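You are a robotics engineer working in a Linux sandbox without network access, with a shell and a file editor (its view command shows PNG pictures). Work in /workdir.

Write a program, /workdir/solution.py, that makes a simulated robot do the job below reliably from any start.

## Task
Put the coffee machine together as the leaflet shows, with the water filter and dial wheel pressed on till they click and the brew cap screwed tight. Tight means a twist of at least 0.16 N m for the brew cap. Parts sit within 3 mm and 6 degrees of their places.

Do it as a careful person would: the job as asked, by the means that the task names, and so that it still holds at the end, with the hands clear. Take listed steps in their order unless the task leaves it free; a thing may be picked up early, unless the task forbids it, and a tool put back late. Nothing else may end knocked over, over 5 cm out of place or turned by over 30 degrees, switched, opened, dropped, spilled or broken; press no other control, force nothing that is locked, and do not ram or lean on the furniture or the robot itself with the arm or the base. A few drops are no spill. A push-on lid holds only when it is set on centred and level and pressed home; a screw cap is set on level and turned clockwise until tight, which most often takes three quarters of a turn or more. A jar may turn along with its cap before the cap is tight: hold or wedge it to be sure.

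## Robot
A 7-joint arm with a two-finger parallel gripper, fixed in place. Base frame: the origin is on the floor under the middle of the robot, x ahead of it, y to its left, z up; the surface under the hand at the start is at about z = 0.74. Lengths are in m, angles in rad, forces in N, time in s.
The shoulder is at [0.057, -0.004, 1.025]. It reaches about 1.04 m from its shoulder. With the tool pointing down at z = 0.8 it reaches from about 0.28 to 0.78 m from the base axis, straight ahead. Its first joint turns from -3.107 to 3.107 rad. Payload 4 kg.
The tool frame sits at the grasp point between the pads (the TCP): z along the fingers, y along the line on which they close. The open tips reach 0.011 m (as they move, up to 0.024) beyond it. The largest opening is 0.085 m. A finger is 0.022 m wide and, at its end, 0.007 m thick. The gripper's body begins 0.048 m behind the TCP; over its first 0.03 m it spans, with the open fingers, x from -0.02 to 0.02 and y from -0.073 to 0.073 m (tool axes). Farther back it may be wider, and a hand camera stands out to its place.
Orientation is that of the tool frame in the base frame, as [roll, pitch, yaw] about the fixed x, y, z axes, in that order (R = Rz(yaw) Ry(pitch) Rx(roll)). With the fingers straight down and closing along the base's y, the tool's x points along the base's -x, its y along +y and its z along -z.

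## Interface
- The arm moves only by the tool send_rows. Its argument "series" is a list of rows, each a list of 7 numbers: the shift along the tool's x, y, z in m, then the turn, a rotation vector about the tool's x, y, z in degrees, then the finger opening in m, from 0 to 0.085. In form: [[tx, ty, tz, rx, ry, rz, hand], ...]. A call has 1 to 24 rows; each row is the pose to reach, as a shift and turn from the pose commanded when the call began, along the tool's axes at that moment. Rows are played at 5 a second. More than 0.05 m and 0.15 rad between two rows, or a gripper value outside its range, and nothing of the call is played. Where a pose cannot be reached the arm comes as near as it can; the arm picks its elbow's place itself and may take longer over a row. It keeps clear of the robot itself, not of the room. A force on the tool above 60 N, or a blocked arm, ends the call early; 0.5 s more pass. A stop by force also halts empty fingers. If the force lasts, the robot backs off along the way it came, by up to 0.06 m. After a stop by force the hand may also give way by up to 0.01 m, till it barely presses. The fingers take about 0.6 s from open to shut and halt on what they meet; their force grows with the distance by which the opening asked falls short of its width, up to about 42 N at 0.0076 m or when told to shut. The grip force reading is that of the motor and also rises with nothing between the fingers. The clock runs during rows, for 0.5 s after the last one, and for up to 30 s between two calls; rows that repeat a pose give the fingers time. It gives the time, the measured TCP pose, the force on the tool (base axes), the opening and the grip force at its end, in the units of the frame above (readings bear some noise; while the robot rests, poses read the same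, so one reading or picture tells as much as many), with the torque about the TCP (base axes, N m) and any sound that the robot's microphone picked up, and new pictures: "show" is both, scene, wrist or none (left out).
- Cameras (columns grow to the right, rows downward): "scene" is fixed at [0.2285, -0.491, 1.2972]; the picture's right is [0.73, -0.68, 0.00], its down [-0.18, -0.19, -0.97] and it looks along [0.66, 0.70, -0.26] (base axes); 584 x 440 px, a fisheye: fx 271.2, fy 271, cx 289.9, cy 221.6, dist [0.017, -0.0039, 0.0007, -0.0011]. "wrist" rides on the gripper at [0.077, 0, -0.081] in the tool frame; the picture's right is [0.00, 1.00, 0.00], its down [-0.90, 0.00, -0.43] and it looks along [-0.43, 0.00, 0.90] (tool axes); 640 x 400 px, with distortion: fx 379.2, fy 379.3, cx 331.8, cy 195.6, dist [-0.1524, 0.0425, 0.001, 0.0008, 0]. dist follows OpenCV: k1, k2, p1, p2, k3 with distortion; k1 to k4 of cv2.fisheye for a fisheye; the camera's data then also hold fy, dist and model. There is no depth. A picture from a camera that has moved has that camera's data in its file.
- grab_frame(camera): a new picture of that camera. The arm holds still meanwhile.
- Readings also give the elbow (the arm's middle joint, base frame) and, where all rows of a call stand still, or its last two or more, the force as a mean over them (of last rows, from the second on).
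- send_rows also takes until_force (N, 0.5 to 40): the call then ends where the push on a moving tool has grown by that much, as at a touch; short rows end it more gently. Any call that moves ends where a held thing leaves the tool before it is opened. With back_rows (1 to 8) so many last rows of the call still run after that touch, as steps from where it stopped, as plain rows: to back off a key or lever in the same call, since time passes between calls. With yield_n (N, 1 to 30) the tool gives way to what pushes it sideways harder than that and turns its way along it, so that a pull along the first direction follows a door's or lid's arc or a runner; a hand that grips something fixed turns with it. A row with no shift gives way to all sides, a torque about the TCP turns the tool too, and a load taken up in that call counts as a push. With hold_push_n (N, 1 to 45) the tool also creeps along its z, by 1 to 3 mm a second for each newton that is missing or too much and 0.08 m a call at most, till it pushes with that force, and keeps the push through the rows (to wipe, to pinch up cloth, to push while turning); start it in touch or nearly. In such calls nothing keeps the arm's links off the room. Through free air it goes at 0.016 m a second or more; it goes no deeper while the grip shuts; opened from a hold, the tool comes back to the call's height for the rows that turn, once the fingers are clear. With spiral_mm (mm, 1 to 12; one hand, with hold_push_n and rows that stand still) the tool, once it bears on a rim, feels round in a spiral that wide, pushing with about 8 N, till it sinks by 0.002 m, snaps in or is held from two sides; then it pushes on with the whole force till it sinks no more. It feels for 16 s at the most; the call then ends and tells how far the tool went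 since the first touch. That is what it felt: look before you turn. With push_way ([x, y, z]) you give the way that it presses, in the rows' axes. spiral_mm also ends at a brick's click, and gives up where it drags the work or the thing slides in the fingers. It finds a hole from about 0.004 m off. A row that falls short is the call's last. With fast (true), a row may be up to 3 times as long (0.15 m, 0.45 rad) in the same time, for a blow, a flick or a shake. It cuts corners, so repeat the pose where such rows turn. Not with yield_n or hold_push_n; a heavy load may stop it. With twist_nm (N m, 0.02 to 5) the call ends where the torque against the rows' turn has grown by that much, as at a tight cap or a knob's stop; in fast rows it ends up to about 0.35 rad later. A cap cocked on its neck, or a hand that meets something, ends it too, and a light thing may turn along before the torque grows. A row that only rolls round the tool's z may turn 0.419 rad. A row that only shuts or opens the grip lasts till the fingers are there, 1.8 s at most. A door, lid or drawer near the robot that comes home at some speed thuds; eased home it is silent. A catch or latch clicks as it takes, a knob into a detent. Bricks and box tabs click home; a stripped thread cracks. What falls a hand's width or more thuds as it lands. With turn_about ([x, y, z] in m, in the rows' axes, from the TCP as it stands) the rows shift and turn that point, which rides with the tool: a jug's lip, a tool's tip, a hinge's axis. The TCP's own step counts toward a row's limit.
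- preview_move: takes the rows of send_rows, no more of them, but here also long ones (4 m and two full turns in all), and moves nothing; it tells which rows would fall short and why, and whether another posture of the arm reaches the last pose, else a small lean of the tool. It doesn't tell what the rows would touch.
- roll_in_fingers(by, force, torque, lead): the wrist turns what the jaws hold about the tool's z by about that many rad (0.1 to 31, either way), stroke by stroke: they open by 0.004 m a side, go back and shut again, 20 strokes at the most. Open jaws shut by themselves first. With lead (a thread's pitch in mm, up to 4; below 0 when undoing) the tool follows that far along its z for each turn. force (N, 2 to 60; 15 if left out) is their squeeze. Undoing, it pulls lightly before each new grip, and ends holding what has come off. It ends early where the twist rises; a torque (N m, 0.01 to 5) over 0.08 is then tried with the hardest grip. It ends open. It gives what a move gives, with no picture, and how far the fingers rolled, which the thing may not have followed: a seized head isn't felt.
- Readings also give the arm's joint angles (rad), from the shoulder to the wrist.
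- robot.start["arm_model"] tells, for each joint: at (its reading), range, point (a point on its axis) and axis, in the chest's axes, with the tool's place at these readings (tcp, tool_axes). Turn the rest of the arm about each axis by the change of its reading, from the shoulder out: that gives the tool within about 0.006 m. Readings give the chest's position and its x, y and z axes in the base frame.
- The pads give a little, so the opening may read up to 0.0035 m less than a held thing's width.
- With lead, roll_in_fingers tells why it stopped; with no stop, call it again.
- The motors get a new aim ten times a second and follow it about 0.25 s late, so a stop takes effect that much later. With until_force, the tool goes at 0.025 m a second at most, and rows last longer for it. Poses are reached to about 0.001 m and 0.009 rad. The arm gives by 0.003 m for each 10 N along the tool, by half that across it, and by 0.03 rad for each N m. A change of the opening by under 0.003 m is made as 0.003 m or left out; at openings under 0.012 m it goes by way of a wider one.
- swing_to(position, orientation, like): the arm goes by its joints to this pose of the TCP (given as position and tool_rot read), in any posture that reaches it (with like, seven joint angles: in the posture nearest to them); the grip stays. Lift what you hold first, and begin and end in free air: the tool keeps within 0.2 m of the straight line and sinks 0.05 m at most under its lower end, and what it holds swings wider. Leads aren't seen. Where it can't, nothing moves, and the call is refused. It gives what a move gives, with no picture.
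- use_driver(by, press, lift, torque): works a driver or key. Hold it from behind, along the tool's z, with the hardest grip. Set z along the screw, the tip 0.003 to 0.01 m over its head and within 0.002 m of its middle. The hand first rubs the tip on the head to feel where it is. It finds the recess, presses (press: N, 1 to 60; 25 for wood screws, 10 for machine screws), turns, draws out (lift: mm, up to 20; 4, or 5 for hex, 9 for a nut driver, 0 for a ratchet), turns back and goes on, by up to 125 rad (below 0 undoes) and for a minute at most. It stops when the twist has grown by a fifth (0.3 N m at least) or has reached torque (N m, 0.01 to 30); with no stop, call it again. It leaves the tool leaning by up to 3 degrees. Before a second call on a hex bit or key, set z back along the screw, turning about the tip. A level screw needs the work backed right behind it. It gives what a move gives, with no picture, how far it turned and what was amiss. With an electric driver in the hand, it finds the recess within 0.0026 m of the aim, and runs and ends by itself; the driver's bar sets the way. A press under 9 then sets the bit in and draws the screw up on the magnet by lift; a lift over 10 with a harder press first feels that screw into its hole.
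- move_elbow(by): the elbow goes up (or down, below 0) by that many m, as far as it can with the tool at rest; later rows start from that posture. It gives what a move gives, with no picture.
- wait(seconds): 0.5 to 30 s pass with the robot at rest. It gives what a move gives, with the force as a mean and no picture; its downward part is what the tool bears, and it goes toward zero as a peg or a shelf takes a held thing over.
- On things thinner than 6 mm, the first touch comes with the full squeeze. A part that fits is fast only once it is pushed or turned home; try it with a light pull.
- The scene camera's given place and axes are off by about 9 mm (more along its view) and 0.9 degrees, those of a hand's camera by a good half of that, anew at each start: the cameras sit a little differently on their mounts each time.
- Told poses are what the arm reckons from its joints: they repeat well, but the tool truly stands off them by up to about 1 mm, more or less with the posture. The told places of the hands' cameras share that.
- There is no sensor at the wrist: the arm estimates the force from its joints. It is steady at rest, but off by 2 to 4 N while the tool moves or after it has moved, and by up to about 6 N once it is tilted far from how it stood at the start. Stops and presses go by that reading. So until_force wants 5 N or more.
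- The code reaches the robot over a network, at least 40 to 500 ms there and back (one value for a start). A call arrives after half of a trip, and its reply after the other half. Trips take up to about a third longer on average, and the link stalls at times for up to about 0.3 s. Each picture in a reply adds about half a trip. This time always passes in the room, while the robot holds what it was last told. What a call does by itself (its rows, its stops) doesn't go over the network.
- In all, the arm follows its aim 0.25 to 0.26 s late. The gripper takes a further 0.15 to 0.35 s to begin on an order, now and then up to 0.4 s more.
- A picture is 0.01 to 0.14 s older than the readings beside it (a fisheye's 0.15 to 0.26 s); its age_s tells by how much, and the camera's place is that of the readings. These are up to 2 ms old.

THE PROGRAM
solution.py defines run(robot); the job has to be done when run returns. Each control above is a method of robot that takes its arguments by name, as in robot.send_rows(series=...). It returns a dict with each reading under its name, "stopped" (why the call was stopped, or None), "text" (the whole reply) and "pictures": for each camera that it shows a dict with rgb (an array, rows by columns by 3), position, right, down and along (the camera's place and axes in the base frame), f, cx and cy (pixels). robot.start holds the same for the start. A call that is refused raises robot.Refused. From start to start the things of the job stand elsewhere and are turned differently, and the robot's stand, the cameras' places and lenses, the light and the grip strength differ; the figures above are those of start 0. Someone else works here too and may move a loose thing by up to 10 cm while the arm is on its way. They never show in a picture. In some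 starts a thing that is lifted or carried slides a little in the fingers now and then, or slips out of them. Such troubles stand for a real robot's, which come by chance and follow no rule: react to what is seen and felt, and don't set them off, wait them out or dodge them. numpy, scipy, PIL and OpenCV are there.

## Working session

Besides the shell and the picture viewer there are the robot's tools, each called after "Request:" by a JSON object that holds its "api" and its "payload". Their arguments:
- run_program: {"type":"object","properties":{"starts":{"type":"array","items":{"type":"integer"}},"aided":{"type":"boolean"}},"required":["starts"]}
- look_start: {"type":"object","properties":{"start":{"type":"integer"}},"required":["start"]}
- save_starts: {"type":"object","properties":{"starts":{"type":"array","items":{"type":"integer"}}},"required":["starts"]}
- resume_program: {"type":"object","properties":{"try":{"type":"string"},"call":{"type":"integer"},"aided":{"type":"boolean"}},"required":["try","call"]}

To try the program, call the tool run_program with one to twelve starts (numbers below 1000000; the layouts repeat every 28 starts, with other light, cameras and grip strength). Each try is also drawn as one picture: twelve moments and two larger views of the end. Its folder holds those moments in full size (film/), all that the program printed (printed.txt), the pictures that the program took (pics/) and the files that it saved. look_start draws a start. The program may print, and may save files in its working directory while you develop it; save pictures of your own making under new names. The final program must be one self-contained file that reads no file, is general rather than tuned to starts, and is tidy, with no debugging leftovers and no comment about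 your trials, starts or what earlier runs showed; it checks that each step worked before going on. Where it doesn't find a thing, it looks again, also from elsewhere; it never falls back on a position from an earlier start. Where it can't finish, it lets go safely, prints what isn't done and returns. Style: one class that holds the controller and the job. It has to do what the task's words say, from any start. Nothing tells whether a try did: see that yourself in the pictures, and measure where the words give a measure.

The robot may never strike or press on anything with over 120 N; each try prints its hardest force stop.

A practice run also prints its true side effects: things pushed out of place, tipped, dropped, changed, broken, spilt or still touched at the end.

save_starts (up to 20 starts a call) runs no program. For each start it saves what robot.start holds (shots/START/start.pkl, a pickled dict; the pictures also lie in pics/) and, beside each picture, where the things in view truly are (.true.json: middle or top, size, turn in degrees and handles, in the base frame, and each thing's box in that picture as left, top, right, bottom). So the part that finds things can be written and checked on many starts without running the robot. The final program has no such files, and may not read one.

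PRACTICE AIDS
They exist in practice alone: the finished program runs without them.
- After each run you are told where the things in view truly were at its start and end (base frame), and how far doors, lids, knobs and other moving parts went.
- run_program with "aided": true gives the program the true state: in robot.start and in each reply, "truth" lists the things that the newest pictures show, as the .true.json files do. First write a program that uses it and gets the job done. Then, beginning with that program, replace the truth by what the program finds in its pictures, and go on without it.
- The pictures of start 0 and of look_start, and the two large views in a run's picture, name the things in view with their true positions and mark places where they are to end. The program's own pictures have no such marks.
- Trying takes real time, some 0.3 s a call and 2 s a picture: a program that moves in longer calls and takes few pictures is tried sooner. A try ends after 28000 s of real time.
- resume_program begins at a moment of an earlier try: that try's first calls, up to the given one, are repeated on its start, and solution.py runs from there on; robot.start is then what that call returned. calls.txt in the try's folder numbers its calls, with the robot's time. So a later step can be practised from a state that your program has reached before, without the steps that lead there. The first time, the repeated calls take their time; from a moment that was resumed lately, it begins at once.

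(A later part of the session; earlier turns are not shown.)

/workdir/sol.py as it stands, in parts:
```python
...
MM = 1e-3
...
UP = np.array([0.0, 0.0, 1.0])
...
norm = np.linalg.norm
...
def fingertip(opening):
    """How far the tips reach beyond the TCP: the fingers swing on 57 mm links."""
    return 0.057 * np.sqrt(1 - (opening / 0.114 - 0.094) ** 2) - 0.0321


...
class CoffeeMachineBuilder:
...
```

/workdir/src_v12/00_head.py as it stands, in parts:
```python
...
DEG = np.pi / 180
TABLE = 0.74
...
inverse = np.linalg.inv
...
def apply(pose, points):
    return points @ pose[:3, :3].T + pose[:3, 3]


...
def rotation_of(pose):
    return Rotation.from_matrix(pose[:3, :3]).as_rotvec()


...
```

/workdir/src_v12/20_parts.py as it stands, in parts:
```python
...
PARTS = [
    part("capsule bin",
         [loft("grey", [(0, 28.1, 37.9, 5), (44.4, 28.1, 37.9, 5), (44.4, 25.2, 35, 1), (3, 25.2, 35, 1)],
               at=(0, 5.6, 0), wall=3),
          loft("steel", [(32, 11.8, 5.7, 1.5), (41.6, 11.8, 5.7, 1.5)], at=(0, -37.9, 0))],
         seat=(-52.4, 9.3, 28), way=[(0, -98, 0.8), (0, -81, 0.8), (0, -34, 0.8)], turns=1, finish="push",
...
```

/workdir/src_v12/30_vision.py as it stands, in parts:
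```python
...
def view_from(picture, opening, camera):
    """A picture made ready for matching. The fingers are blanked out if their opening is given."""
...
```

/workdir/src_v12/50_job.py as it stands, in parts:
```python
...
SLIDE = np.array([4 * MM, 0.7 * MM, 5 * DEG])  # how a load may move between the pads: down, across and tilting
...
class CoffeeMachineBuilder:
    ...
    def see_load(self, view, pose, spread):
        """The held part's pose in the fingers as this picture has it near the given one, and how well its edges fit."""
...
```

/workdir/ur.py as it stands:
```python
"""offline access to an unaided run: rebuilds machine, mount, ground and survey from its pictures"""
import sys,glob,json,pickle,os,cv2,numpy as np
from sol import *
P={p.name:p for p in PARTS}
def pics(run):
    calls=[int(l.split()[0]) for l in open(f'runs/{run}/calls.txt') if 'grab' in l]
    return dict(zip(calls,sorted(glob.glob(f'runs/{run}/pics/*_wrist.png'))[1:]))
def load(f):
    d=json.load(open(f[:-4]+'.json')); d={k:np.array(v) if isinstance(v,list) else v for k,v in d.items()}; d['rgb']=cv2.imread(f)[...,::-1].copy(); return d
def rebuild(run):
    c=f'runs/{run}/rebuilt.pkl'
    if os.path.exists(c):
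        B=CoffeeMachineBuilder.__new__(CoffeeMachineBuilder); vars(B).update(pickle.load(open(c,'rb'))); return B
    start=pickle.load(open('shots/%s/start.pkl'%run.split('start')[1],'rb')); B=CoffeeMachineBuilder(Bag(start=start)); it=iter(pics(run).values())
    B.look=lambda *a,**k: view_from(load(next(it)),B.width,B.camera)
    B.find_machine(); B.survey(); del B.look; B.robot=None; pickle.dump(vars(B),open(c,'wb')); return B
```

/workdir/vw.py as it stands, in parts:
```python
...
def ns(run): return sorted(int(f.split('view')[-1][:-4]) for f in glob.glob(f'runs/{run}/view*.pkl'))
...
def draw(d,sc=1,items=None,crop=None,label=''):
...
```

```bash
cd /workdir; grep -h " load " runs/02[4-9]*/log.txt runs/03*/log.txt | wc -l; grep -H " load SLID" runs/02[4-9]*/log.txt runs/03*/log.txt | cut -c6-150 | sed 's,/log.txt:,,' | head -70; cat vw.py | head -20
```

```text
716
024_start28  57   137   load SLID [1.0 1.4] t4.3 e0.27>0.59 err[1.8 0.7 1.0] yaw0.2 tilt4
024_start28  61   148   load SLID [-0.8 0.7] t0.1 e0.58>0.59 err[0.4 1.2 0.8] yaw0.1 tilt0
024_start28 263   625   load SLID [0.0 6.1] t-0.3 e0.14>0.35 err[0.5 -1.8 -0.5] yaw0.1 tilt0
024_start28 267   632   load SLID [0.1 -0.1] t0.4 e0.31>0.32 err[-1.0 -1.0 -0.1] yaw0.2 tilt0
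024_start36  58   127   load SLID [-0.4 2.6] t-4.3 e0.26>0.44 err[-0.1 -0.4 -0.6] yaw0.1 tilt4
024_start36  62   137   load SLID [-0.2 -0.1] t-2.5 e0.40>0.40 err[0.2 -0.0 -1.0] yaw0.0 tilt1
024_start49 195   393   load SLID [-0.2 -0.1] t-4.8 e0.40>0.63 err[-0.5 -0.3 -0.3] tilt4
024_start49 197   395   load SLID [-0.1 0.3] t0.3 e0.61>0.62 err[-0.6 0.3 -0.2] tilt4
024_start49 201   404   load SLID [-0.2 0.4] t0.4 e0.58>0.59 err[-0.2 -0.6 -0.3] tilt1
024_start50 144   387   load SLID [0.6 2.1] t3.7 e0.32>0.47 err[-0.8 -0.7 -0.0] yaw-0.5 tilt4
024_start50 148   400   load SLID [-0.8 1.0] t-0.1 e0.63>0.63 err[0.1 0.8 -0.2] yaw0.2 tilt0
024_start50 209   530   load SLID [0.5 2.9] t0.5 e0.39>0.93 err[-0.3 -0.2 0.3] yaw0.4 tilt0
024_start50 213   543   load SLID [-0.2 0.4] t-0.0 e0.89>0.89 err[-0.5 0.4 0.2] yaw0.0 tilt0
024_start50 286   693   load SLID [-0.2 0.5] t-4.9 e0.29>0.52 err[-0.2 -0.2 0.1] tilt4
024_start50 288   696   load SLID [-0.2 0.5] t0.2 e0.47>0.48 err[0.1 -0.1 -0.3] tilt4
024_start50 359   873   load SLID [0.2 2.8] t0.6 e0.43>0.62 err[0.2 -0.2 0.9] yaw-0.5 tilt1
024_start50 362   880   load SLID [-0.1 0.1] t-0.1 e0.59>0.60 err[-0.6 0.3 -0.1] yaw0.2 tilt0
024_start62 578  1512   load SLID [-6.1 -2.2] t-7.0 e0.14>0.31 err[-1.5 2.9 -0.4] tilt5
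024_start62 582  1524   load SLID [-0.4 0.2] t-0.2 e0.34>0.34 err[-1.5 -2.7 -0.5] tilt4
024_start62 670  1702   load SLID [0.8 3.7] t0.5 e0.27>0.50 err[-0.1 0.9 0.8] tilt1
024_start62 674  1709   load SLID [-0.5 0.5] t-0.7 e0.52>0.52 err[-0.3 0.0 0.4] tilt0
025_start101 586  1683   load SLID [0.4 7.0] t0.1 e0.18>0.63 err[-0.1 -0.6 0.2] yaw0.3 tilt0
025_start101 590  1691   load SLID [0.1 0.0] t0.4 e0.66>0.66 err[-0.3 -0.3 -0.4] yaw0.2 tilt0
025_start101 865  2462   load SLID [-1.0 15.1] t1.0 e0.21>0.77 err[0.0 -1.3 0.6] tilt1
025_start101 869  2475   load SLID [-0.3 0.2] t-0.8 e0.76>0.77 err[0.6 0.5 1.0] tilt1
025_start102  91   260   load SLID [-2.4 10.3] t-2.0 e0.14>0.54 err[0.5 0.4 1.4] yaw0.1 tilt0
025_start102  95   271   load SLID [0.3 2.5] t2.0 e0.48>0.55 err[-0.5 0.2 1.8] yaw-0.2 tilt2
025_start102 657  1785   load SLID [-0.7 -0.0] t-3.2 e0.53>0.65 err[-0.0 -0.1 0.2] tilt2
025_start102 659  1788   load SLID [-0.1 -0.1] t-0.7 e0.68>0.68 err[-0.0 0.2 -0.1] tilt3
025_start102 662  1795   load SLID [-0.0 -0.2] t-0.3 e0.62>0.62 err[-0.2 0.2 -0.1] tilt0
025_start108 286   764   load SLID [1.8 -2.6] t5.0 e0.66>0.82 err[1.0 0.7 -3.1] yaw-1.0 tilt11
025_start110 292   769   load SLID [-1.0 -1.3] t-4.7 e0.25>0.54 err[0.1 -0.3 0.0] tilt7
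025_start111 356   868   load SLID [-0.2 0.0] t-4.5 e0.30>0.44 err[-0.1 -1.1 -0.6] tilt3
025_start111 358   871   load SLID [0.1 -0.3] t-0.1 e0.39>0.39 err[0.1 -0.8 -0.8] tilt3
025_start111 362   881   load SLID [0.1 0.2] t1.3 e0.35>0.36 err[0.7 -0.7 -1.3] tilt2
033_start203 278   578   load SLID [-0.2 6.2] t-0.4 e0.30>0.67 err[-0.1 -0.5 0.7] yaw0.6 tilt0
033_start203 312   684   load SLID [0.2 3.9] t-1.9 e0.33>0.66 err[0.1 0.2 1.2] yaw0.5 tilt1
033_start203 316   692   load SLID [0.5 -0.5] t1.8 e0.68>0.69 err[-0.2 -0.9 0.9] yaw0.0 tilt2
033_start307  94   228   load SLID [-0.7 -5.2] t-8.0 e0.14>0.28 err[2.0 -0.6 7.5] yaw-0.4 tilt21
033_start307  98   239   load SLID [-0.8 -1.1] t-0.9 e0.15>0.32 err[0.5 -3.1 8.4] yaw0.0 tilt28
033_start307 320   765   load SLID [-2.1 1.9] t-4.0 e0.53>0.68 err[-0.4 -0.3 0.9] tilt4
033_start314  99   221   load SLID [0.3 2.1] t3.2 e0.26>0.40 err[0.2 0.7 -0.1] yaw0.2 tilt4
033_start314 420   885   load SLID [0.1 6.9] t-11.3 e0.14>0.29 err[1.0 0.2 14.3] tilt3
033_start314 424   894   load SLID [-0.5 8.3] t5.5 e0.30>0.39 err[0.8 -2.0 5.8] tilt12
033_start320 418   905   load SLID [0.4 0.6] t-3.6 e0.20>0.55 err[-0.4 1.1 0.5] tilt4
033_start320 420   908   load SLID [0.5 -0.2] t0.1 e0.59>0.58 err[0.5 0.5 0.4] tilt4
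033_start320 424   918   load SLID [0.4 -0.3] t-0.1 e0.70>0.72 err[-0.1 0.2 0.3] tilt0
033_start332 439  1005   load SLID [1.0 2.5] t0.4 e0.10>0.58 err[-0.5 1.5 0.4] tilt1
033_start332 442  1011   load SLID [-0.5 0.4] t-0.4 e0.61>0.61 err[0.0 1.4 0.7] tilt0
033_start87317 126   268   load SLID [-0.7 -0.8] t-5.7 e0.61>0.95 err[0.9 0.8 1.4] yaw-0.5 tilt1
033_start87317 128   272   load SLID [0.3 -0.6] t-0.2 e0.95>0.93 err[0.3 1.3 1.4] yaw-0.3 tilt6
033_start87317 132   281   load SLID [-0.0 0.2] t0.2 e0.92>0.92 err[-0.6 1.1 0.5] yaw-0.3 tilt0
033_start87317 229   498   load SLID [-0.2 -3.3] t-0.8 e0.11>0.64 err[-1.2 0.8 -0.6] tilt1
035_start300 577  1469   load SLID [0.8 1.8] t2.3 e0.36>0.57 err[0.8 0.5 0.6] yaw-0.1 tilt1
035_start346 202   465   load SLID [-0.8 2.4] t-4.9 e0.23>0.55 err[-0.4 -1.1 0.4] yaw-0.1 tilt5
035_start346 205   472   load SLID [0.0 0.3] t-1.9 e0.42>0.53 err[0.4 -0.2 0.5] yaw-0.2 tilt2
035_start346 347   789   load SLID [-1.6 -3.3] t0.2 e0.10>0.29 err[0.5 -1.3 3.5] yaw-0.6 tilt5
035_start346 356   818   load SLID [0.1 -1.0] t2.1 e0.30>0.45 err[0.1 0.1 2.1] yaw-0.3 tilt1
035_start346 361   832   load SLID [0.6 0.5] t0.5 e0.69>0.71 err[0.8 0.2 3.2] yaw0.1 tilt2
035_start346 397   915   load SLID [1.5 0.5] t2.8 e0.32>0.42 err[0.2 0.4 0.9] yaw-0.3 tilt2
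035_start346 401   928   load SLID [-0.7 -0.3] t-0.9 e0.49>0.51 err[0.3 -0.5 0.1] yaw-0.2 tilt1
035_start346 476  1104   load SLID [0.3 5.3] t-1.0 e0.26>0.85 err[1.0 0.6 0.6] yaw-0.5 tilt1
035_start346 480  1115   load SLID [-0.1 0.2] t-0.0 e0.88>0.88 err[0.7 -0.9 0.6] yaw-0.3 tilt1
035_start346 852  1952   load SLID [0.7 2.9] t0.6 e0.41>0.56 err[0.4 -0.0 0.6] tilt0
035_start346 856  1961   load SLID [0.0 0.1] t-0.0 e0.58>0.58 err[0.2 -0.7 0.4] tilt0
035_start3461265  2934   load SLID [3.1 -1.3] t-1.3 e0.17>0.50 err[1.8 0.3 3.2] tilt3
035_start87317 287   665   load SLID [2.8 -2.0] t-8.5 e0.05>0.39 err[5.7 -3.9 4.9] yaw-10.7 tilt88
from sol import *
import pickle,sys,glob
P={p.name:p for p in PARTS}
def ld(run,n):
    d=Bag(**pickle.load(open(f'runs/{run}/view{n}.pkl','rb'))); d.view=view_from(d.pic,d.width,d.camera); d.T={t['name']:t for t in d.truth or []}; return d
def ns(run): return sorted(int(f.split('view')[-1][:-4]) for f in glob.glob(f'runs/{run}/view*.pkl'))
def tone(im,g=.6):
    im=im.astype(np.float32)/255; im=im/np.percentile(im,99.7); return (np.clip(im,0,1)**g*255).astype(np.uint8)
def draw(d,sc=1,items=None,crop=None,label=''):
    im=cv2.resize(tone(d.pic['rgb'][...,::-1]),None,fx=sc,fy=sc,interpolation=cv2.INTER_CUBIC); v=d.view
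    if items is None:
        items=[(MACHINE,v.from_base@d.machine,(0,255,0))] if d.machine is not None else []
        items+=[(P[n].shape,v.from_base@d.machine@P[n].seat,(255,255,0)) for n in d.seated]
        if d.held: items.append((P[d.held[0]].shape,inverse(d.camera.mount)@d.held[1],(0,0,255)))
    for shape,pose,c in items:
        for p in trace(shape,v,pose,NO_FACES)[1]: cv2.circle(im,tuple(((p+.5)*sc-.5).round().astype(int)),0 if sc<2 else 1,c,-1)
    if crop: x,y,w,h=[int(k*sc) for k in crop]; im=im[y:y+h,x:x+w]
    im=im[::-1,::-1].copy(); cv2.putText(im,label,(5,15),0,.5,(0,255,255)); return im
def mont(T,cols,out='a.png'):
    T=list(T)+[np.zeros_like(T[0])]*(-len(T)%cols)
```

```bash
cd /workdir; cat > z3.py <<'E'
from ur import *
import vw
B=rebuild('042_start881'); p=P['coffee capsule']; print(B.machine[:3,3],(inverse(B.camera.told)@B.camera.mount)[:3,3])
B.seated=list(PARTS[:8]); B.places={}
g=[g for g in p.grasps if g.pose[2,2]<-.999][0]; T=[]
for a,b in ((615,621),(653,659),(760,766),(797,803)):
    B.width=.031; V=[view_from(load('runs/042_start881/pics/%03d_wrist.png'%k),B.width,B.camera) for k in (a,b)]
    pose=inverse(g.pose); B.held=Bag(part=p,width=B.width,pose=pose,taken=pose)
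    s=B.see_load(V[0],pose,SLIDE*(.3,1,.2)); B.held.seen=s.pose
    st,mv=(B.see_load(V[1],s.pose,k*SLIDE) for k in (.08,1)); d=mv.pose@inverse(s.pose)
    print(a,'pick e%.2f still %.2f moved %.2f'%(s.edge,st.edge,mv.edge),((apply(mv.pose,p.middle)-apply(s.pose,p.middle))*1e3).round(1),(rotation_of(d)/DEG).round(1))
    for v,q in ((V[0],s.pose),(V[1],st.pose),(V[1],mv.pose)):
        T.append(vw.draw(Bag(pic=v.picture,view=v),3,[(p.shape,inverse(B.camera.mount)@q,(0,255,0))],(270,200,130,135)))
cv2.imwrite('a.png',np.hstack([np.vstack(T[i:i+3]) for i in range(0,12,3)]))
E
OMP_NUM_THREADS=1 python3 z3.py
```

```text
[0.43691911 0.27320885 0.74      ] [-0.00127213  0.00076273 -0.00063459]
615 pick e0.12 still 0.06 moved 0.26 [1.7 0.  6.8] [  0.  -15.4   0. ]
653 pick e0.13 still 0.11 moved 0.55 [ 1.4  0.  12.5] [ 0.   3.4 -0. ]
760 pick e0.23 still 0.18 moved 0.56 [ 0.9  0.  11.2] [ 0.  -0.8  0. ]
797 pick e0.13 still 0.10 moved 0.44 [ 1.2  0.  12.1] [0.  2.9 0. ]
```

View /workdir/a.png

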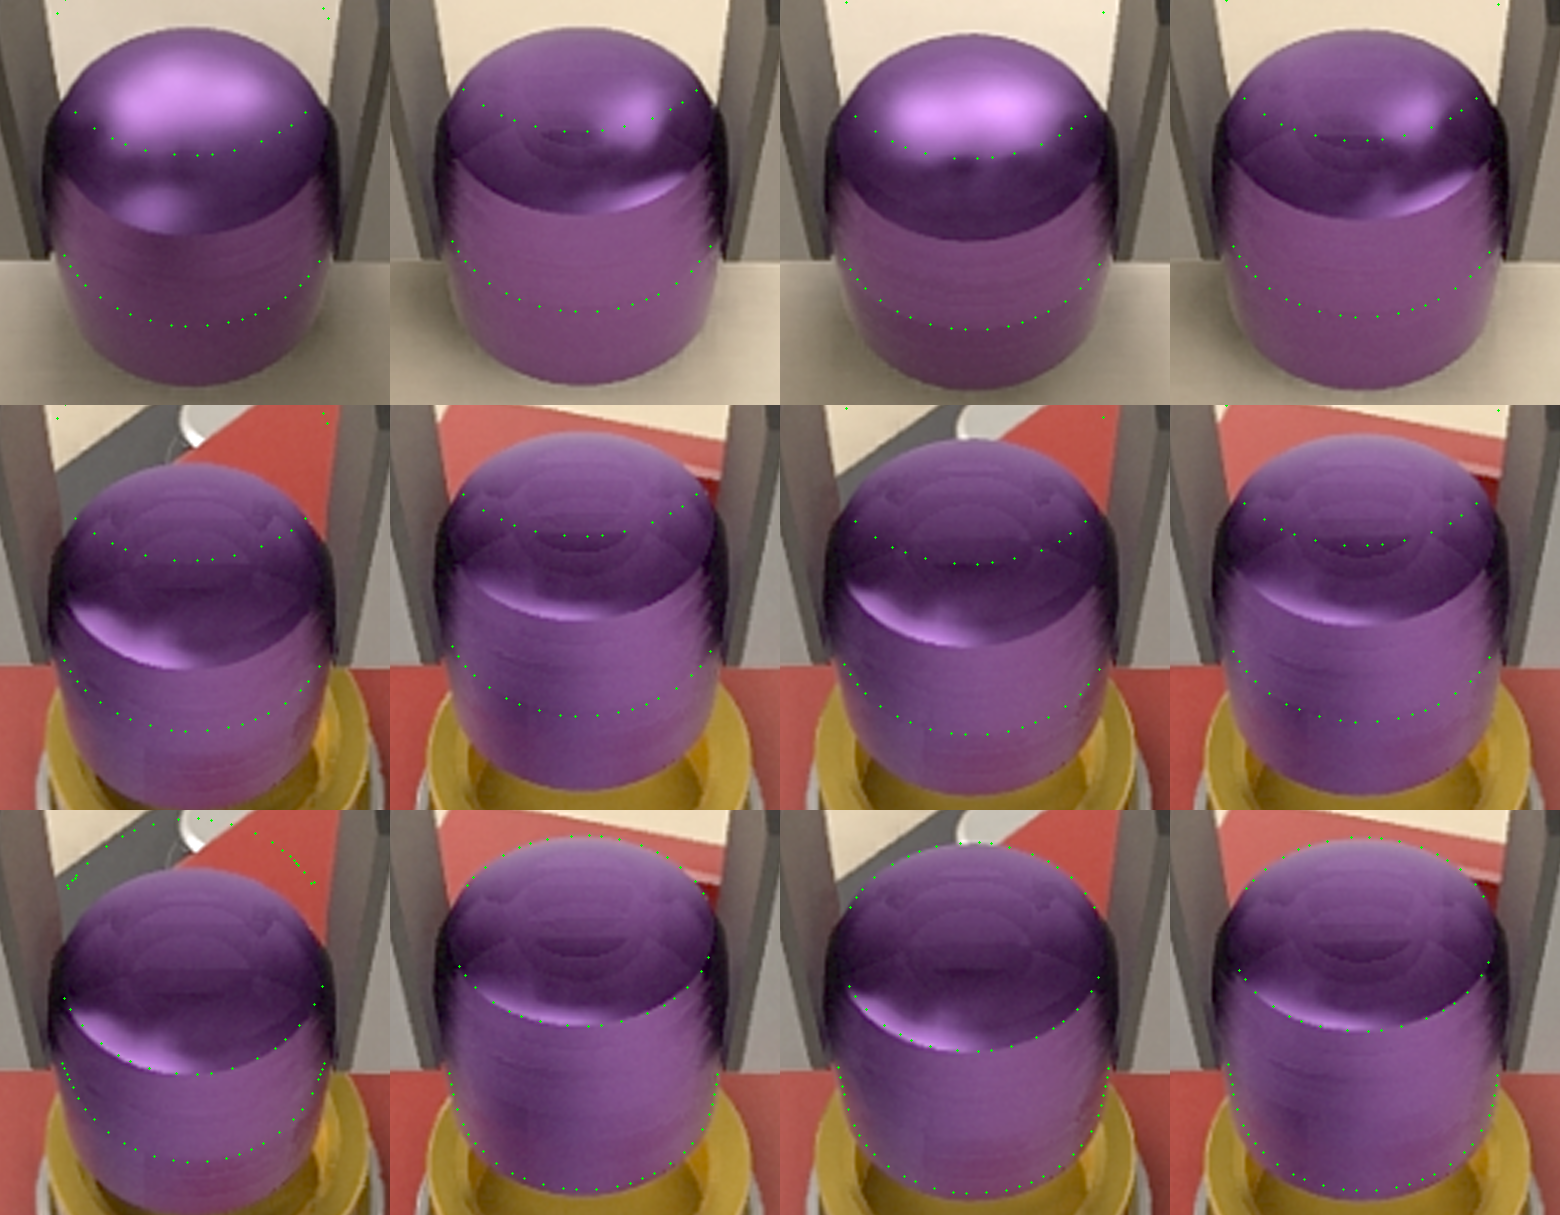

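```bash
cd /workdir; python3 - <<'E'
s=open('z3.py').read()
s=s.replace("pose=inverse(g.pose);","pose=inverse(g.pose); pose[2,3]=V[0].tool[2,3]-TABLE; print(V[0].tool[2,:3].round(3),pose[:3,3]);")
open('z3.py','w').write(s)
E
OMP_NUM_THREADS=1 python3 z3.py
```

```text
[0.43691911 0.27320885 0.74      ] [-0.00127213  0.00076273 -0.00063459]
[-0.  0. -1.] [-9.99245785e-51 -1.71450552e-18  3.74186494e-02]
615 pick e0.54 still 0.17 moved 0.63 [0.9 0.  3.6] [-0.  -0.2 -0. ]
[-0.089  0.004 -0.996] [-9.99245785e-51 -1.71450552e-18  3.82585428e-02]
653 pick e0.33 still 0.29 moved 0.63 [ 1.2  0.  -1.4] [-0.   5.5 -0. ]
[ 0.002  0.002 -1.   ] [-9.99245785e-51 -1.71450552e-18  3.83440177e-02]
760 pick e0.56 still 0.51 moved 0.58 [0.8 0.  0.1] [0.  2.3 0. ]
[-0.084  0.001 -0.996] [-9.99245785e-51 -1.71450552e-18  3.77272763e-02]
797 pick e0.36 still 0.33 moved 0.47 [ 0.7  0.  -0.8] [-0.   3.4  0. ]
```

View /workdir/a.png

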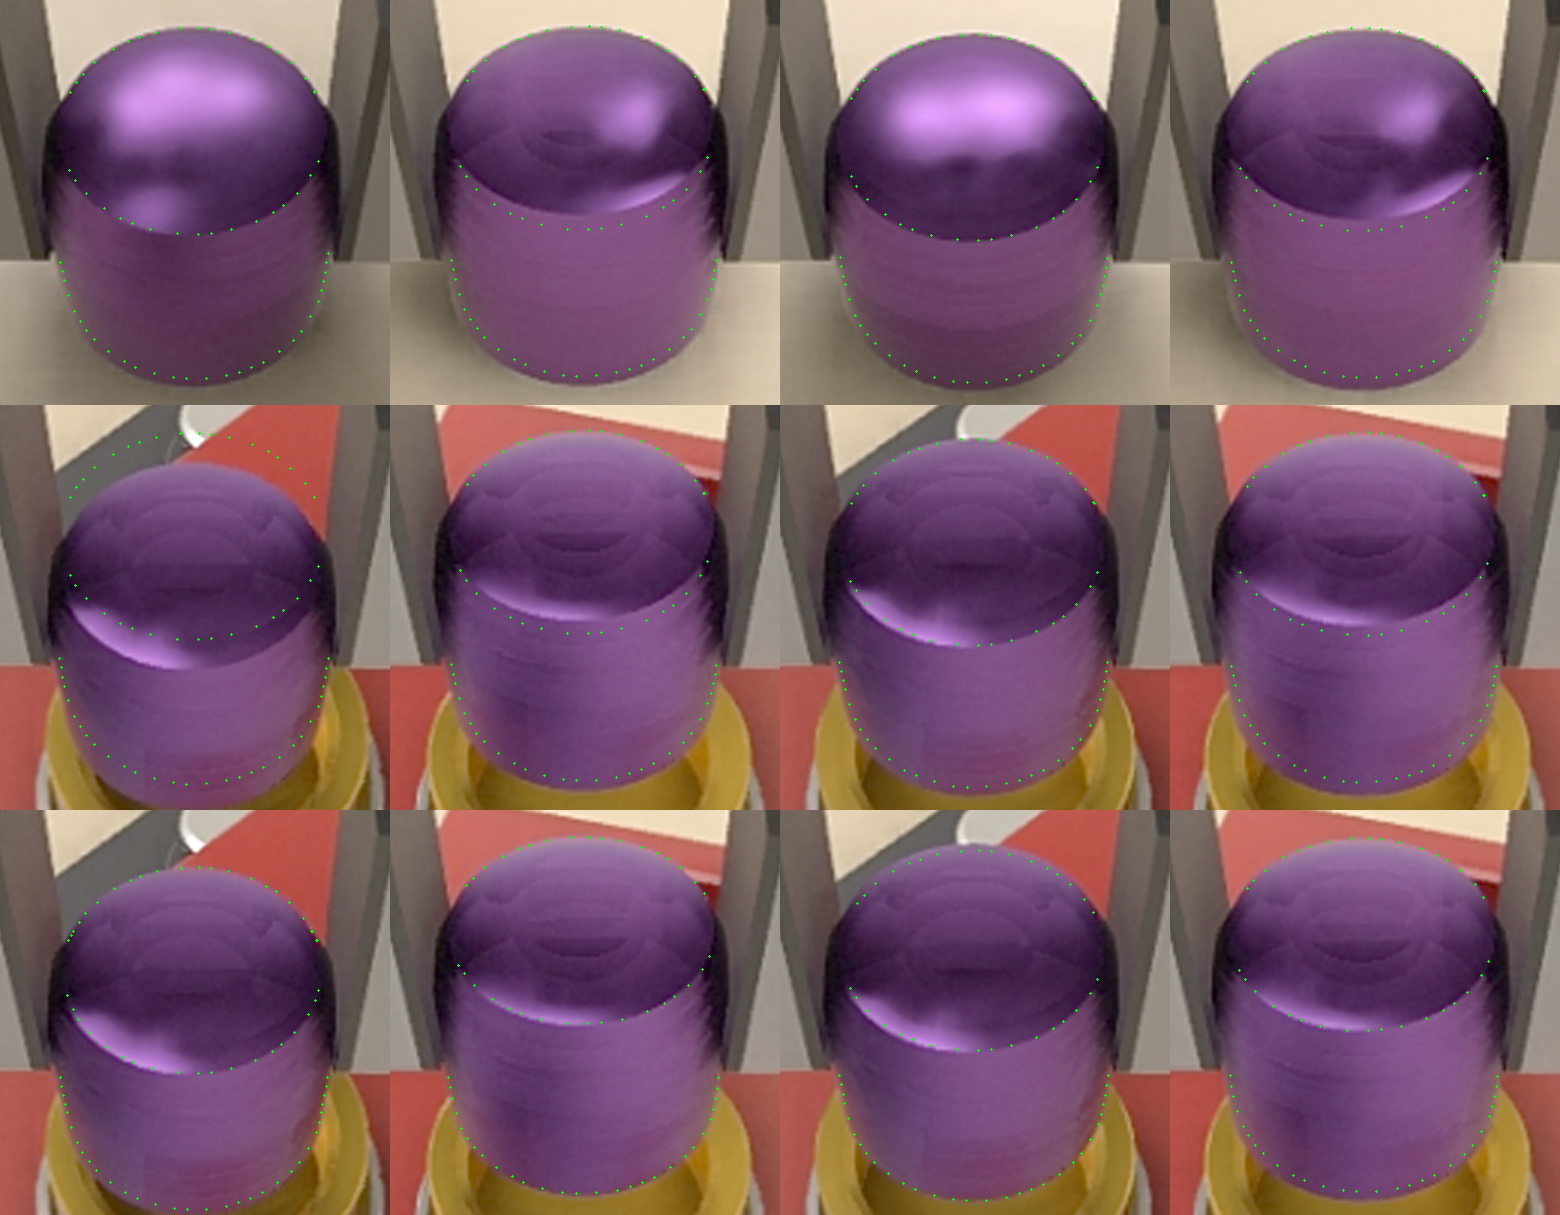

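```bash
cd /workdir; cat > sl.py <<'E'
"""slide test, replayed on aided runs"""
from vw import *
import os
R=[]
for run in sorted(os.path.basename(r) for r in glob.glob('runs/02[45]_*')+glob.glob('runs/03[35]_*')):
    base=None
    for n in ns(run):
        d=Bag(**pickle.load(open(f'runs/{run}/view{n}.pkl','rb')))
        if not d.held: base=None; continue
        if d.who!='pick' and base is None: continue
        B=CoffeeMachineBuilder.__new__(CoffeeMachineBuilder); p=P[d.held[0]]
        B.camera,B.width,B.machine,B.places,B.seated=d.camera,d.width,d.machine,d.places,[P[s] for s in d.seated]
        v=view_from(d.pic,d.width,d.camera); t={t['name']:t for t in d.truth or []}.get(p.name)
        c=t and apply(inverse(v.tool),np.array(t['centre']))
        if d.who=='pick':
            B.held=Bag(part=p,pose=d.held[1]); s=B.see_load(v,d.held[1],SLIDE*(.3,1,.2))
            base=Bag(view=v,seen=s.pose,edge=s.edge,pose=d.held[1],c=c,t=t); continue
        B.held=Bag(part=p,pose=base.pose)
        st,mv=(B.see_load(v,base.seen,k*SLIDE) for k in (.08,1))
        then=B.see_load(base.view,mv.pose,.08*SLIDE).edge; then0=B.see_load(base.view,base.seen,.08*SLIDE).edge
        ch=mv.pose@inverse(base.seen); pads=UP*(fingertip(B.width)-8*MM)
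        expect=np.degrees(np.arccos(np.clip((v.tool@base.pose)[2,2],-1,1)))
        R.append(dict(run=run,n=n,part=p.name,who=d.who,e0=then0,still=st.edge,moved=mv.edge,then=then,shift=norm(apply(ch,pads)-pads)*1e3,turn=norm(rotation_of(ch))/DEG,
            tshift=norm(c-base.c)*1e3 if t and base.t else -1,ttilt=abs(t['tilt']-expect) if t else -1))
        if mv.edge>st.edge+.08: base=None
    pickle.dump(R,open('sl.pkl','wb'))
print(len(R))
E
(OMP_NUM_THREADS=1 nice timeout 1500 python3 sl.py > sl.txt 2>&1 &) ; cmp sol.py solution.py && echo same
```

```text
same
```

Request:
{"api": "run_program", "payload": {"starts": [719,748,777,806,836,865,894,923,936,975]}}

```text
start 719: the program ran to its end; ended at 1259 s after 573 calls; force stops 0; side effects: none; picture: runs/044_start719/film.png
truly, at the start (base frame, m): coffee machine middle [0.417, 0.327, 0.811], turned -38.0 degrees; capsule bin middle [0.236, 0.437, 0.762], turned 1.0 degrees; drip cup middle [0.514, 0.515, 0.756], turned -153.0 degrees; drip grid middle [0.295, 0.68, 0.747], turned 100.0 degrees; water tank middle [0.675, 0.308, 0.797], turned -122.0 degrees; tank lid middle [0.595, 0.172, 0.752], turned 148.0 degrees; brew chamber middle [0.086, 0.513, 0.764], turned 1.0 degrees; coffee capsule middle [0.213, 0.548, 0.755], turned -126.0 degrees; coffee spout middle [0.709, 0.121, 0.756], turned -43.0 degrees; water filter middle [0.505, 0.133, 0.758], turned -39.0 degrees; brew cap middle [0.181, 0.759, 0.766], turned 94.0 degrees; dial wheel middle [0.671, 0.046, 0.749], turned -86.0 degrees
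truly, at the end (base frame, m): coffee machine middle [0.416, 0.327, 0.811], turned -38.0 degrees; drip cup middle [0.334, 0.306, 0.763], turned -38.0 degrees; drip grid middle [0.334, 0.306, 0.78], turned 142.0 degrees; water tank middle [0.507, 0.348, 0.804], turned -38.0 degrees; tank lid middle [0.508, 0.348, 0.868], turned 142.0 degrees; coffee spout middle [0.355, 0.332, 0.874], turned -38.0 degrees; water filter middle [0.507, 0.348, 0.801], turned 93.0 degrees; brew cap middle [0.418, 0.414, 0.901], turned 133.0 degrees; dial wheel middle [0.432, 0.244, 0.78], turned -34.0 degrees
drip cup: it has slid in the fingers
drip grid: the fingers missed it
drip grid: it slipped out of the fingers
water filter: it slipped out of the fingers
The coffee machine is put together.

start 748: the program ran to its end; ended at 1243 s after 529 calls; force stops 0; side effects: none; picture: runs/044_start748/film.png
truly, at the start (base frame, m): coffee machine middle [0.481, 0.05, 0.811], turned -98.0 degrees; capsule bin middle [0.358, 0.432, 0.762], turned 166.0 degrees; drip cup middle [0.619, 0.239, 0.756], turned -105.0 degrees; drip grid middle [0.407, 0.275, 0.747], turned -138.0 degrees; water tank middle [0.614, -0.366, 0.797], turned -154.0 degrees; tank lid middle [0.513, -0.176, 0.752], turned 46.0 degrees; brew chamber middle [0.488, 0.372, 0.764], turned -62.0 degrees; coffee capsule middle [0.61, 0.358, 0.755], turned 88.0 degrees; coffee spout middle [0.413, -0.368, 0.756], turned -179.0 degrees; water filter middle [0.383, -0.245, 0.758], turned -50.0 degrees; brew cap middle [0.71, 0.007, 0.766], turned 131.0 degrees; dial wheel middle [0.309, 0.049, 0.749], turned 18.0 degrees
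truly, at the end (base frame, m): coffee machine middle [0.481, 0.05, 0.811], turned -98.0 degrees; capsule bin middle [0.497, 0.1, 0.79], turned -98.0 degrees; drip cup middle [0.421, 0.11, 0.763], turned 82.0 degrees; drip grid middle [0.421, 0.11, 0.78], turned 82.0 degrees; water tank middle [0.544, -0.018, 0.804], turned -98.0 degrees; tank lid middle [0.545, -0.017, 0.868], turned -98.0 degrees; coffee spout middle [0.455, 0.106, 0.874], turned -98.0 degrees; water filter middle [0.544, -0.018, 0.801], turned 170.0 degrees; brew cap middle [0.557, 0.092, 0.901], turned -87.0 degrees; dial wheel middle [0.417, -0.005, 0.78], turned 43.0 degrees
dial wheel: it slipped out of the fingers
The coffee machine is put together.

start 777: the program ran to its end; ended at 2423 s after 929 calls; force stops 0; side effects: coffee spout on the floor; picture: runs/044_start777/film.png
truly, at the start (base frame, m): coffee machine middle [0.447, 0.013, 0.811], turned -90.0 degrees; capsule bin middle [0.262, 0.039, 0.762], turned 16.0 degrees; drip cup middle [0.57, 0.323, 0.756], turned 41.0 degrees; drip grid middle [0.398, 0.389, 0.747], turned 31.0 degrees; water tank middle [0.681, -0.21, 0.797], turned -176.0 degrees; tank lid middle [0.356, -0.193, 0.752], turned -7.0 degrees; brew chamber middle [0.391, 0.277, 0.764], turned -81.0 degrees; coffee capsule middle [0.498, 0.54, 0.755], turned 121.0 degrees; coffee spout middle [0.604, 0.032, 0.756], turned 21.0 degrees; water filter middle [0.63, -0.104, 0.758], turned -63.0 degrees; brew cap middle [0.288, 0.335, 0.766], turned 44.0 degrees; dial wheel middle [0.674, -0.359, 0.749], turned -6.0 degrees; leaflet middle [0.768, 0.27, 0.873], turned -87.0 degrees
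truly, at the end (base frame, m): coffee machine middle [0.447, 0.013, 0.811], turned -90.0 degrees; water tank middle [0.52, -0.046, 0.804], turned 90.0 degrees; tank lid middle [0.52, -0.045, 0.868], turned -90.0 degrees; water filter middle [0.52, -0.046, 0.801], turned 179.0 degrees; dial wheel middle [0.391, -0.05, 0.78], turned 76.0 degrees
capsule bin: it is no longer where it was
dial wheel: it has slid in the fingers
coffee spout: it is not home
coffee spout: no grasp is free
coffee spout: the fingers missed it
coffee spout: it is no longer where it was
coffee spout: it is nowhere to be had
Not done: coffee spout.

start 806: the program ran to its end; ended at 872 s after 435 calls; force stops 0; side effects: none; picture: runs/044_start806/film.png
truly, at the start (base frame, m): coffee machine middle [0.449, -0.008, 0.811], turned -86.0 degrees; capsule bin middle [0.388, 0.188, 0.762], turned -162.0 degrees; drip cup middle [0.358, 0.501, 0.756], turned -49.0 degrees; drip grid middle [0.341, 0.302, 0.747], turned -159.0 degrees; water tank middle [0.757, -0.059, 0.797], turned -89.0 degrees; tank lid middle [0.584, -0.246, 0.752], turned 111.0 degrees; brew chamber middle [0.502, 0.163, 0.764], turned 79.0 degrees; coffee capsule middle [0.279, 0.134, 0.755], turned 90.0 degrees; coffee spout middle [0.636, -0.023, 0.756], turned -20.0 degrees; water filter middle [0.329, -0.206, 0.758], turned -176.0 degrees; brew cap middle [0.473, 0.35, 0.766], turned 63.0 degrees; dial wheel middle [0.301, -0.27, 0.749], turned -52.0 degrees
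truly, at the end (base frame, m): coffee machine middle [0.449, -0.008, 0.811], turned -87.0 degrees; capsule bin middle [0.455, 0.044, 0.79], turned -87.0 degrees; drip cup middle [0.378, 0.04, 0.763], turned 93.0 degrees; drip grid middle [0.378, 0.04, 0.78], turned -87.0 degrees; water tank middle [0.525, -0.063, 0.804], turned 93.0 degrees; tank lid middle [0.525, -0.063, 0.868], turned -87.0 degrees; coffee spout middle [0.412, 0.042, 0.874], turned -87.0 degrees; water filter middle [0.525, -0.063, 0.801], turned -162.0 degrees; brew cap middle [0.516, 0.048, 0.901], turned -173.0 degrees; dial wheel middle [0.397, -0.074, 0.78], turned 4.0 degrees
The coffee machine is put together.

start 836: the program ran to its end; ended at 1183 s after 536 calls; force stops 0; side effects: none; picture: runs/044_start836/film.png
truly, at the start (base frame, m): coffee machine middle [0.507, -0.044, 0.811], turned 1.0 degrees; capsule bin middle [0.486, 0.169, 0.762], turned -70.0 degrees; drip cup middle [0.614, 0.192, 0.756], turned 78.0 degrees; drip grid middle [0.557, 0.401, 0.747], turned 139.0 degrees; water tank middle [0.378, -0.235, 0.797], turned 39.0 degrees; tank lid middle [0.578, -0.262, 0.752], turned 157.0 degrees; brew chamber middle [0.405, 0.395, 0.764], turned 8.0 degrees; coffee capsule middle [0.348, 0.286, 0.755], turned 3.0 degrees; coffee spout middle [0.384, -0.388, 0.756], turned -112.0 degrees; water filter middle [0.598, -0.412, 0.758], turned 89.0 degrees; brew cap middle [0.683, -0.023, 0.766], turned -3.0 degrees; dial wheel middle [0.339, 0.007, 0.749], turned 107.0 degrees
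truly, at the end (base frame, m): coffee machine middle [0.507, -0.044, 0.811], turned 2.0 degrees; drip grid middle [0.456, -0.114, 0.78], turned 2.0 degrees; water tank middle [0.564, 0.029, 0.804], turned -178.0 degrees; tank lid middle [0.563, 0.029, 0.868], turned -178.0 degrees; coffee spout middle [0.456, -0.079, 0.875], turned 2.0 degrees; water filter middle [0.564, 0.029, 0.801], turned 80.0 degrees; brew cap middle [0.453, 0.024, 0.901], turned -32.0 degrees; dial wheel middle [0.571, -0.099, 0.78], turned 78.0 degrees
water filter: it has slid in the fingers
water filter: it has slid in the fingers
brew cap: it has slid in the fingers
The coffee machine is put together.

start 865: the program ran to its end; ended at 920 s after 419 calls; force stops 0; side effects: none; picture: runs/044_start865/film.png
truly, at the start (base frame, m): coffee machine middle [0.53, 0.423, 0.811], turned -123.0 degrees; capsule bin middle [0.293, 0.378, 0.762], turned 130.0 degrees; drip cup middle [0.402, 0.266, 0.756], turned -110.0 degrees; drip grid middle [0.271, 0.593, 0.747], turned 122.0 degrees; water tank middle [0.779, 0.306, 0.797], turned -75.0 degrees; tank lid middle [0.817, 0.185, 0.752], turned 61.0 degrees; brew chamber middle [0.243, 0.698, 0.764], turned 175.0 degrees; coffee capsule middle [0.12, 0.533, 0.755], turned -146.0 degrees; coffee spout middle [0.651, 0.206, 0.756], turned -116.0 degrees; water filter middle [0.721, 0.107, 0.758], turned 168.0 degrees; brew cap middle [0.212, 0.471, 0.766], turned 137.0 degrees; dial wheel middle [0.476, 0.203, 0.749], turned -83.0 degrees
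truly, at the end (base frame, m): coffee machine middle [0.53, 0.423, 0.811], turned -123.0 degrees; capsule bin middle [0.566, 0.462, 0.79], turned -123.0 degrees; drip cup middle [0.502, 0.504, 0.763], turned -123.0 degrees; drip grid middle [0.502, 0.504, 0.78], turned 57.0 degrees; water tank middle [0.559, 0.335, 0.804], turned -123.0 degrees; tank lid middle [0.558, 0.335, 0.868], turned 57.0 degrees; coffee spout middle [0.53, 0.485, 0.874], turned -123.0 degrees; water filter middle [0.559, 0.335, 0.801], turned -33.0 degrees; brew cap middle [0.617, 0.429, 0.901], turned -90.0 degrees; dial wheel middle [0.449, 0.401, 0.78], turned -112.0 degrees; leaflet middle [0.526, 0.788, 0.873], turned -42.0 degrees
The coffee machine is put together.

start 894: the program ran to its end; ended at 984 s after 418 calls; force stops 0; side effects: none; picture: runs/044_start894/film.png
truly, at the start (base frame, m): coffee machine middle [0.446, 0.393, 0.811], turned -43.0 degrees; capsule bin middle [0.362, 0.615, 0.762], turned 141.0 degrees; drip cup middle [0.143, 0.7, 0.756], turned 126.0 degrees; drip grid middle [0.032, 0.59, 0.747], turned -35.0 degrees; water tank middle [0.48, 0.154, 0.797], turned 52.0 degrees; tank lid middle [0.624, 0.187, 0.752], turned 27.0 degrees; brew chamber middle [0.116, 0.509, 0.764], turned 148.0 degrees; coffee capsule middle [0.294, 0.707, 0.755], turned -92.0 degrees; coffee spout middle [0.645, 0.33, 0.756], turned -98.0 degrees; water filter middle [0.563, 0.518, 0.758], turned -34.0 degrees; brew cap middle [0.205, 0.578, 0.766], turned -161.0 degrees; dial wheel middle [0.731, 0.269, 0.749], turned 99.0 degrees
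truly, at the end (base frame, m): coffee machine middle [0.445, 0.393, 0.811], turned -43.0 degrees; drip grid middle [0.361, 0.379, 0.78], turned 137.0 degrees; water tank middle [0.537, 0.404, 0.804], turned 137.0 degrees; tank lid middle [0.537, 0.404, 0.868], turned -43.0 degrees; coffee spout middle [0.385, 0.404, 0.874], turned -43.0 degrees; water filter middle [0.537, 0.404, 0.801], turned 31.0 degrees; brew cap middle [0.455, 0.479, 0.901], turned 51.0 degrees; dial wheel middle [0.453, 0.309, 0.78], turned -147.0 degrees; leaflet middle [0.477, 0.827, 0.873], turned -47.0 degrees
The coffee machine is put together.

start 923: the program ran to its end; ended at 861 s after 422 calls; force stops 0; side effects: none; picture: runs/044_start923/film.png
truly, at the start (base frame, m): coffee machine middle [0.549, 0.022, 0.811], turned -104.0 degrees; capsule bin middle [0.411, 0.314, 0.762], turned 164.0 degrees; drip cup middle [0.635, 0.34, 0.756], turned -176.0 degrees; drip grid middle [0.433, 0.47, 0.747], turned -127.0 degrees; water tank middle [0.602, -0.2, 0.797], turned -70.0 degrees; tank lid middle [0.483, -0.185, 0.752], turned -155.0 degrees; brew chamber middle [0.33, 0.473, 0.764], turned 108.0 degrees; coffee capsule middle [0.553, 0.34, 0.755], turned 135.0 degrees; coffee spout middle [0.671, -0.293, 0.756], turned -105.0 degrees; water filter middle [0.466, -0.349, 0.758], turned -161.0 degrees; brew cap middle [0.59, 0.236, 0.766], turned -101.0 degrees; dial wheel middle [0.36, -0.037, 0.749], turned 12.0 degrees
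truly, at the end (base frame, m): coffee machine middle [0.549, 0.022, 0.811], turned -104.0 degrees; capsule bin middle [0.571, 0.07, 0.79], turned -104.0 degrees; drip cup middle [0.497, 0.089, 0.763], turned 76.0 degrees; drip grid middle [0.497, 0.088, 0.78], turned -104.0 degrees; water tank middle [0.604, -0.053, 0.804], turned -104.0 degrees; tank lid middle [0.604, -0.054, 0.868], turned 76.0 degrees; coffee spout middle [0.53, 0.08, 0.874], turned -104.0 degrees; water filter middle [0.604, -0.053, 0.801], turned -15.0 degrees; brew cap middle [0.63, 0.055, 0.901], turned 165.0 degrees; dial wheel middle [0.479, -0.025, 0.78], turned 103.0 degrees; leaflet middle [0.795, 0.41, 0.873], turned -88.0 degrees
The coffee machine is put together.

start 936: the program ran to its end; ended at 1062 s after 511 calls; force stops 0; side effects: none; picture: runs/044_start936/film.png
truly, at the start (base frame, m): coffee machine middle [0.479, 0.367, 0.811], turned -145.0 degrees; capsule bin middle [0.004, 0.613, 0.762], turned -114.0 degrees; drip cup middle [0.41, 0.622, 0.756], turned 150.0 degrees; drip grid middle [0.112, 0.67, 0.747], turned -100.0 degrees; water tank middle [0.634, 0.116, 0.797], turned -168.0 degrees; tank lid middle [0.739, 0.368, 0.752], turned 122.0 degrees; brew chamber middle [0.248, 0.737, 0.764], turned 36.0 degrees; coffee capsule middle [0.235, 0.433, 0.755], turned -178.0 degrees; coffee spout middle [0.29, 0.262, 0.756], turned -13.0 degrees; water filter middle [0.661, 0.233, 0.758], turned 138.0 degrees; brew cap middle [0.248, 0.618, 0.766], turned -69.0 degrees; dial wheel middle [0.482, 0.108, 0.749], turned -61.0 degrees
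truly, at the end (base frame, m): coffee machine middle [0.479, 0.367, 0.811], turned -145.0 degrees; capsule bin middle [0.527, 0.389, 0.79], turned -145.0 degrees; drip cup middle [0.484, 0.452, 0.763], turned 35.0 degrees; drip grid middle [0.484, 0.452, 0.78], turned 35.0 degrees; water tank middle [0.472, 0.274, 0.804], turned -145.0 degrees; tank lid middle [0.473, 0.274, 0.868], turned 35.0 degrees; coffee spout middle [0.503, 0.424, 0.874], turned -145.0 degrees; water filter middle [0.472, 0.274, 0.801], turned -45.0 degrees; brew cap middle [0.562, 0.339, 0.901], turned 86.0 degrees; dial wheel middle [0.396, 0.377, 0.78], turned -145.0 degrees; leaflet middle [0.472, 0.813, 0.873], turned -48.0 degrees
dial wheel: it has slid in the fingers
The coffee machine is put together.

start 975: the program ran to its end; ended at 1443 s after 608 calls; force stops 0; side effects: none; picture: runs/044_start975/film.png
truly, at the start (base frame, m): coffee machine middle [0.434, -0.047, 0.811], turned -7.0 degrees; capsule bin middle [0.661, 0.289, 0.762], turned -45.0 degrees; drip cup middle [0.547, 0.269, 0.756], turned -21.0 degrees; drip grid middle [0.636, 0.419, 0.747], turned -170.0 degrees; water tank middle [0.731, -0.018, 0.797], turned 170.0 degrees; tank lid middle [0.551, -0.412, 0.752], turned -68.0 degrees; brew chamber middle [0.342, 0.268, 0.764], turned -38.0 degrees; coffee capsule middle [0.325, 0.418, 0.755], turned 117.0 degrees; coffee spout middle [0.553, -0.277, 0.756], turned 99.0 degrees; water filter middle [0.404, -0.283, 0.758], turned -6.0 degrees; brew cap middle [0.575, 0.147, 0.766], turned 153.0 degrees; dial wheel middle [0.569, -0.222, 0.749], turned 0.0 degrees
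truly, at the end (base frame, m): coffee machine middle [0.434, -0.047, 0.811], turned -7.0 degrees; drip grid middle [0.375, -0.107, 0.78], turned -7.0 degrees; water tank middle [0.501, 0.017, 0.804], turned 173.0 degrees; tank lid middle [0.501, 0.017, 0.868], turned 173.0 degrees; coffee spout middle [0.378, -0.074, 0.874], turned -7.0 degrees; water filter middle [0.501, 0.017, 0.801], turned 72.0 degrees; brew cap middle [0.39, 0.029, 0.901], turned 171.0 degrees; dial wheel middle [0.489, -0.11, 0.78], turned 143.0 degrees
drip grid: it has slid in the fingers
drip grid: it slipped out of the fingers
water filter: it slipped out of the fingers
tank lid: it has slid in the fingers
brew cap: it slipped out of the fingers
The coffee machine is put together.
```

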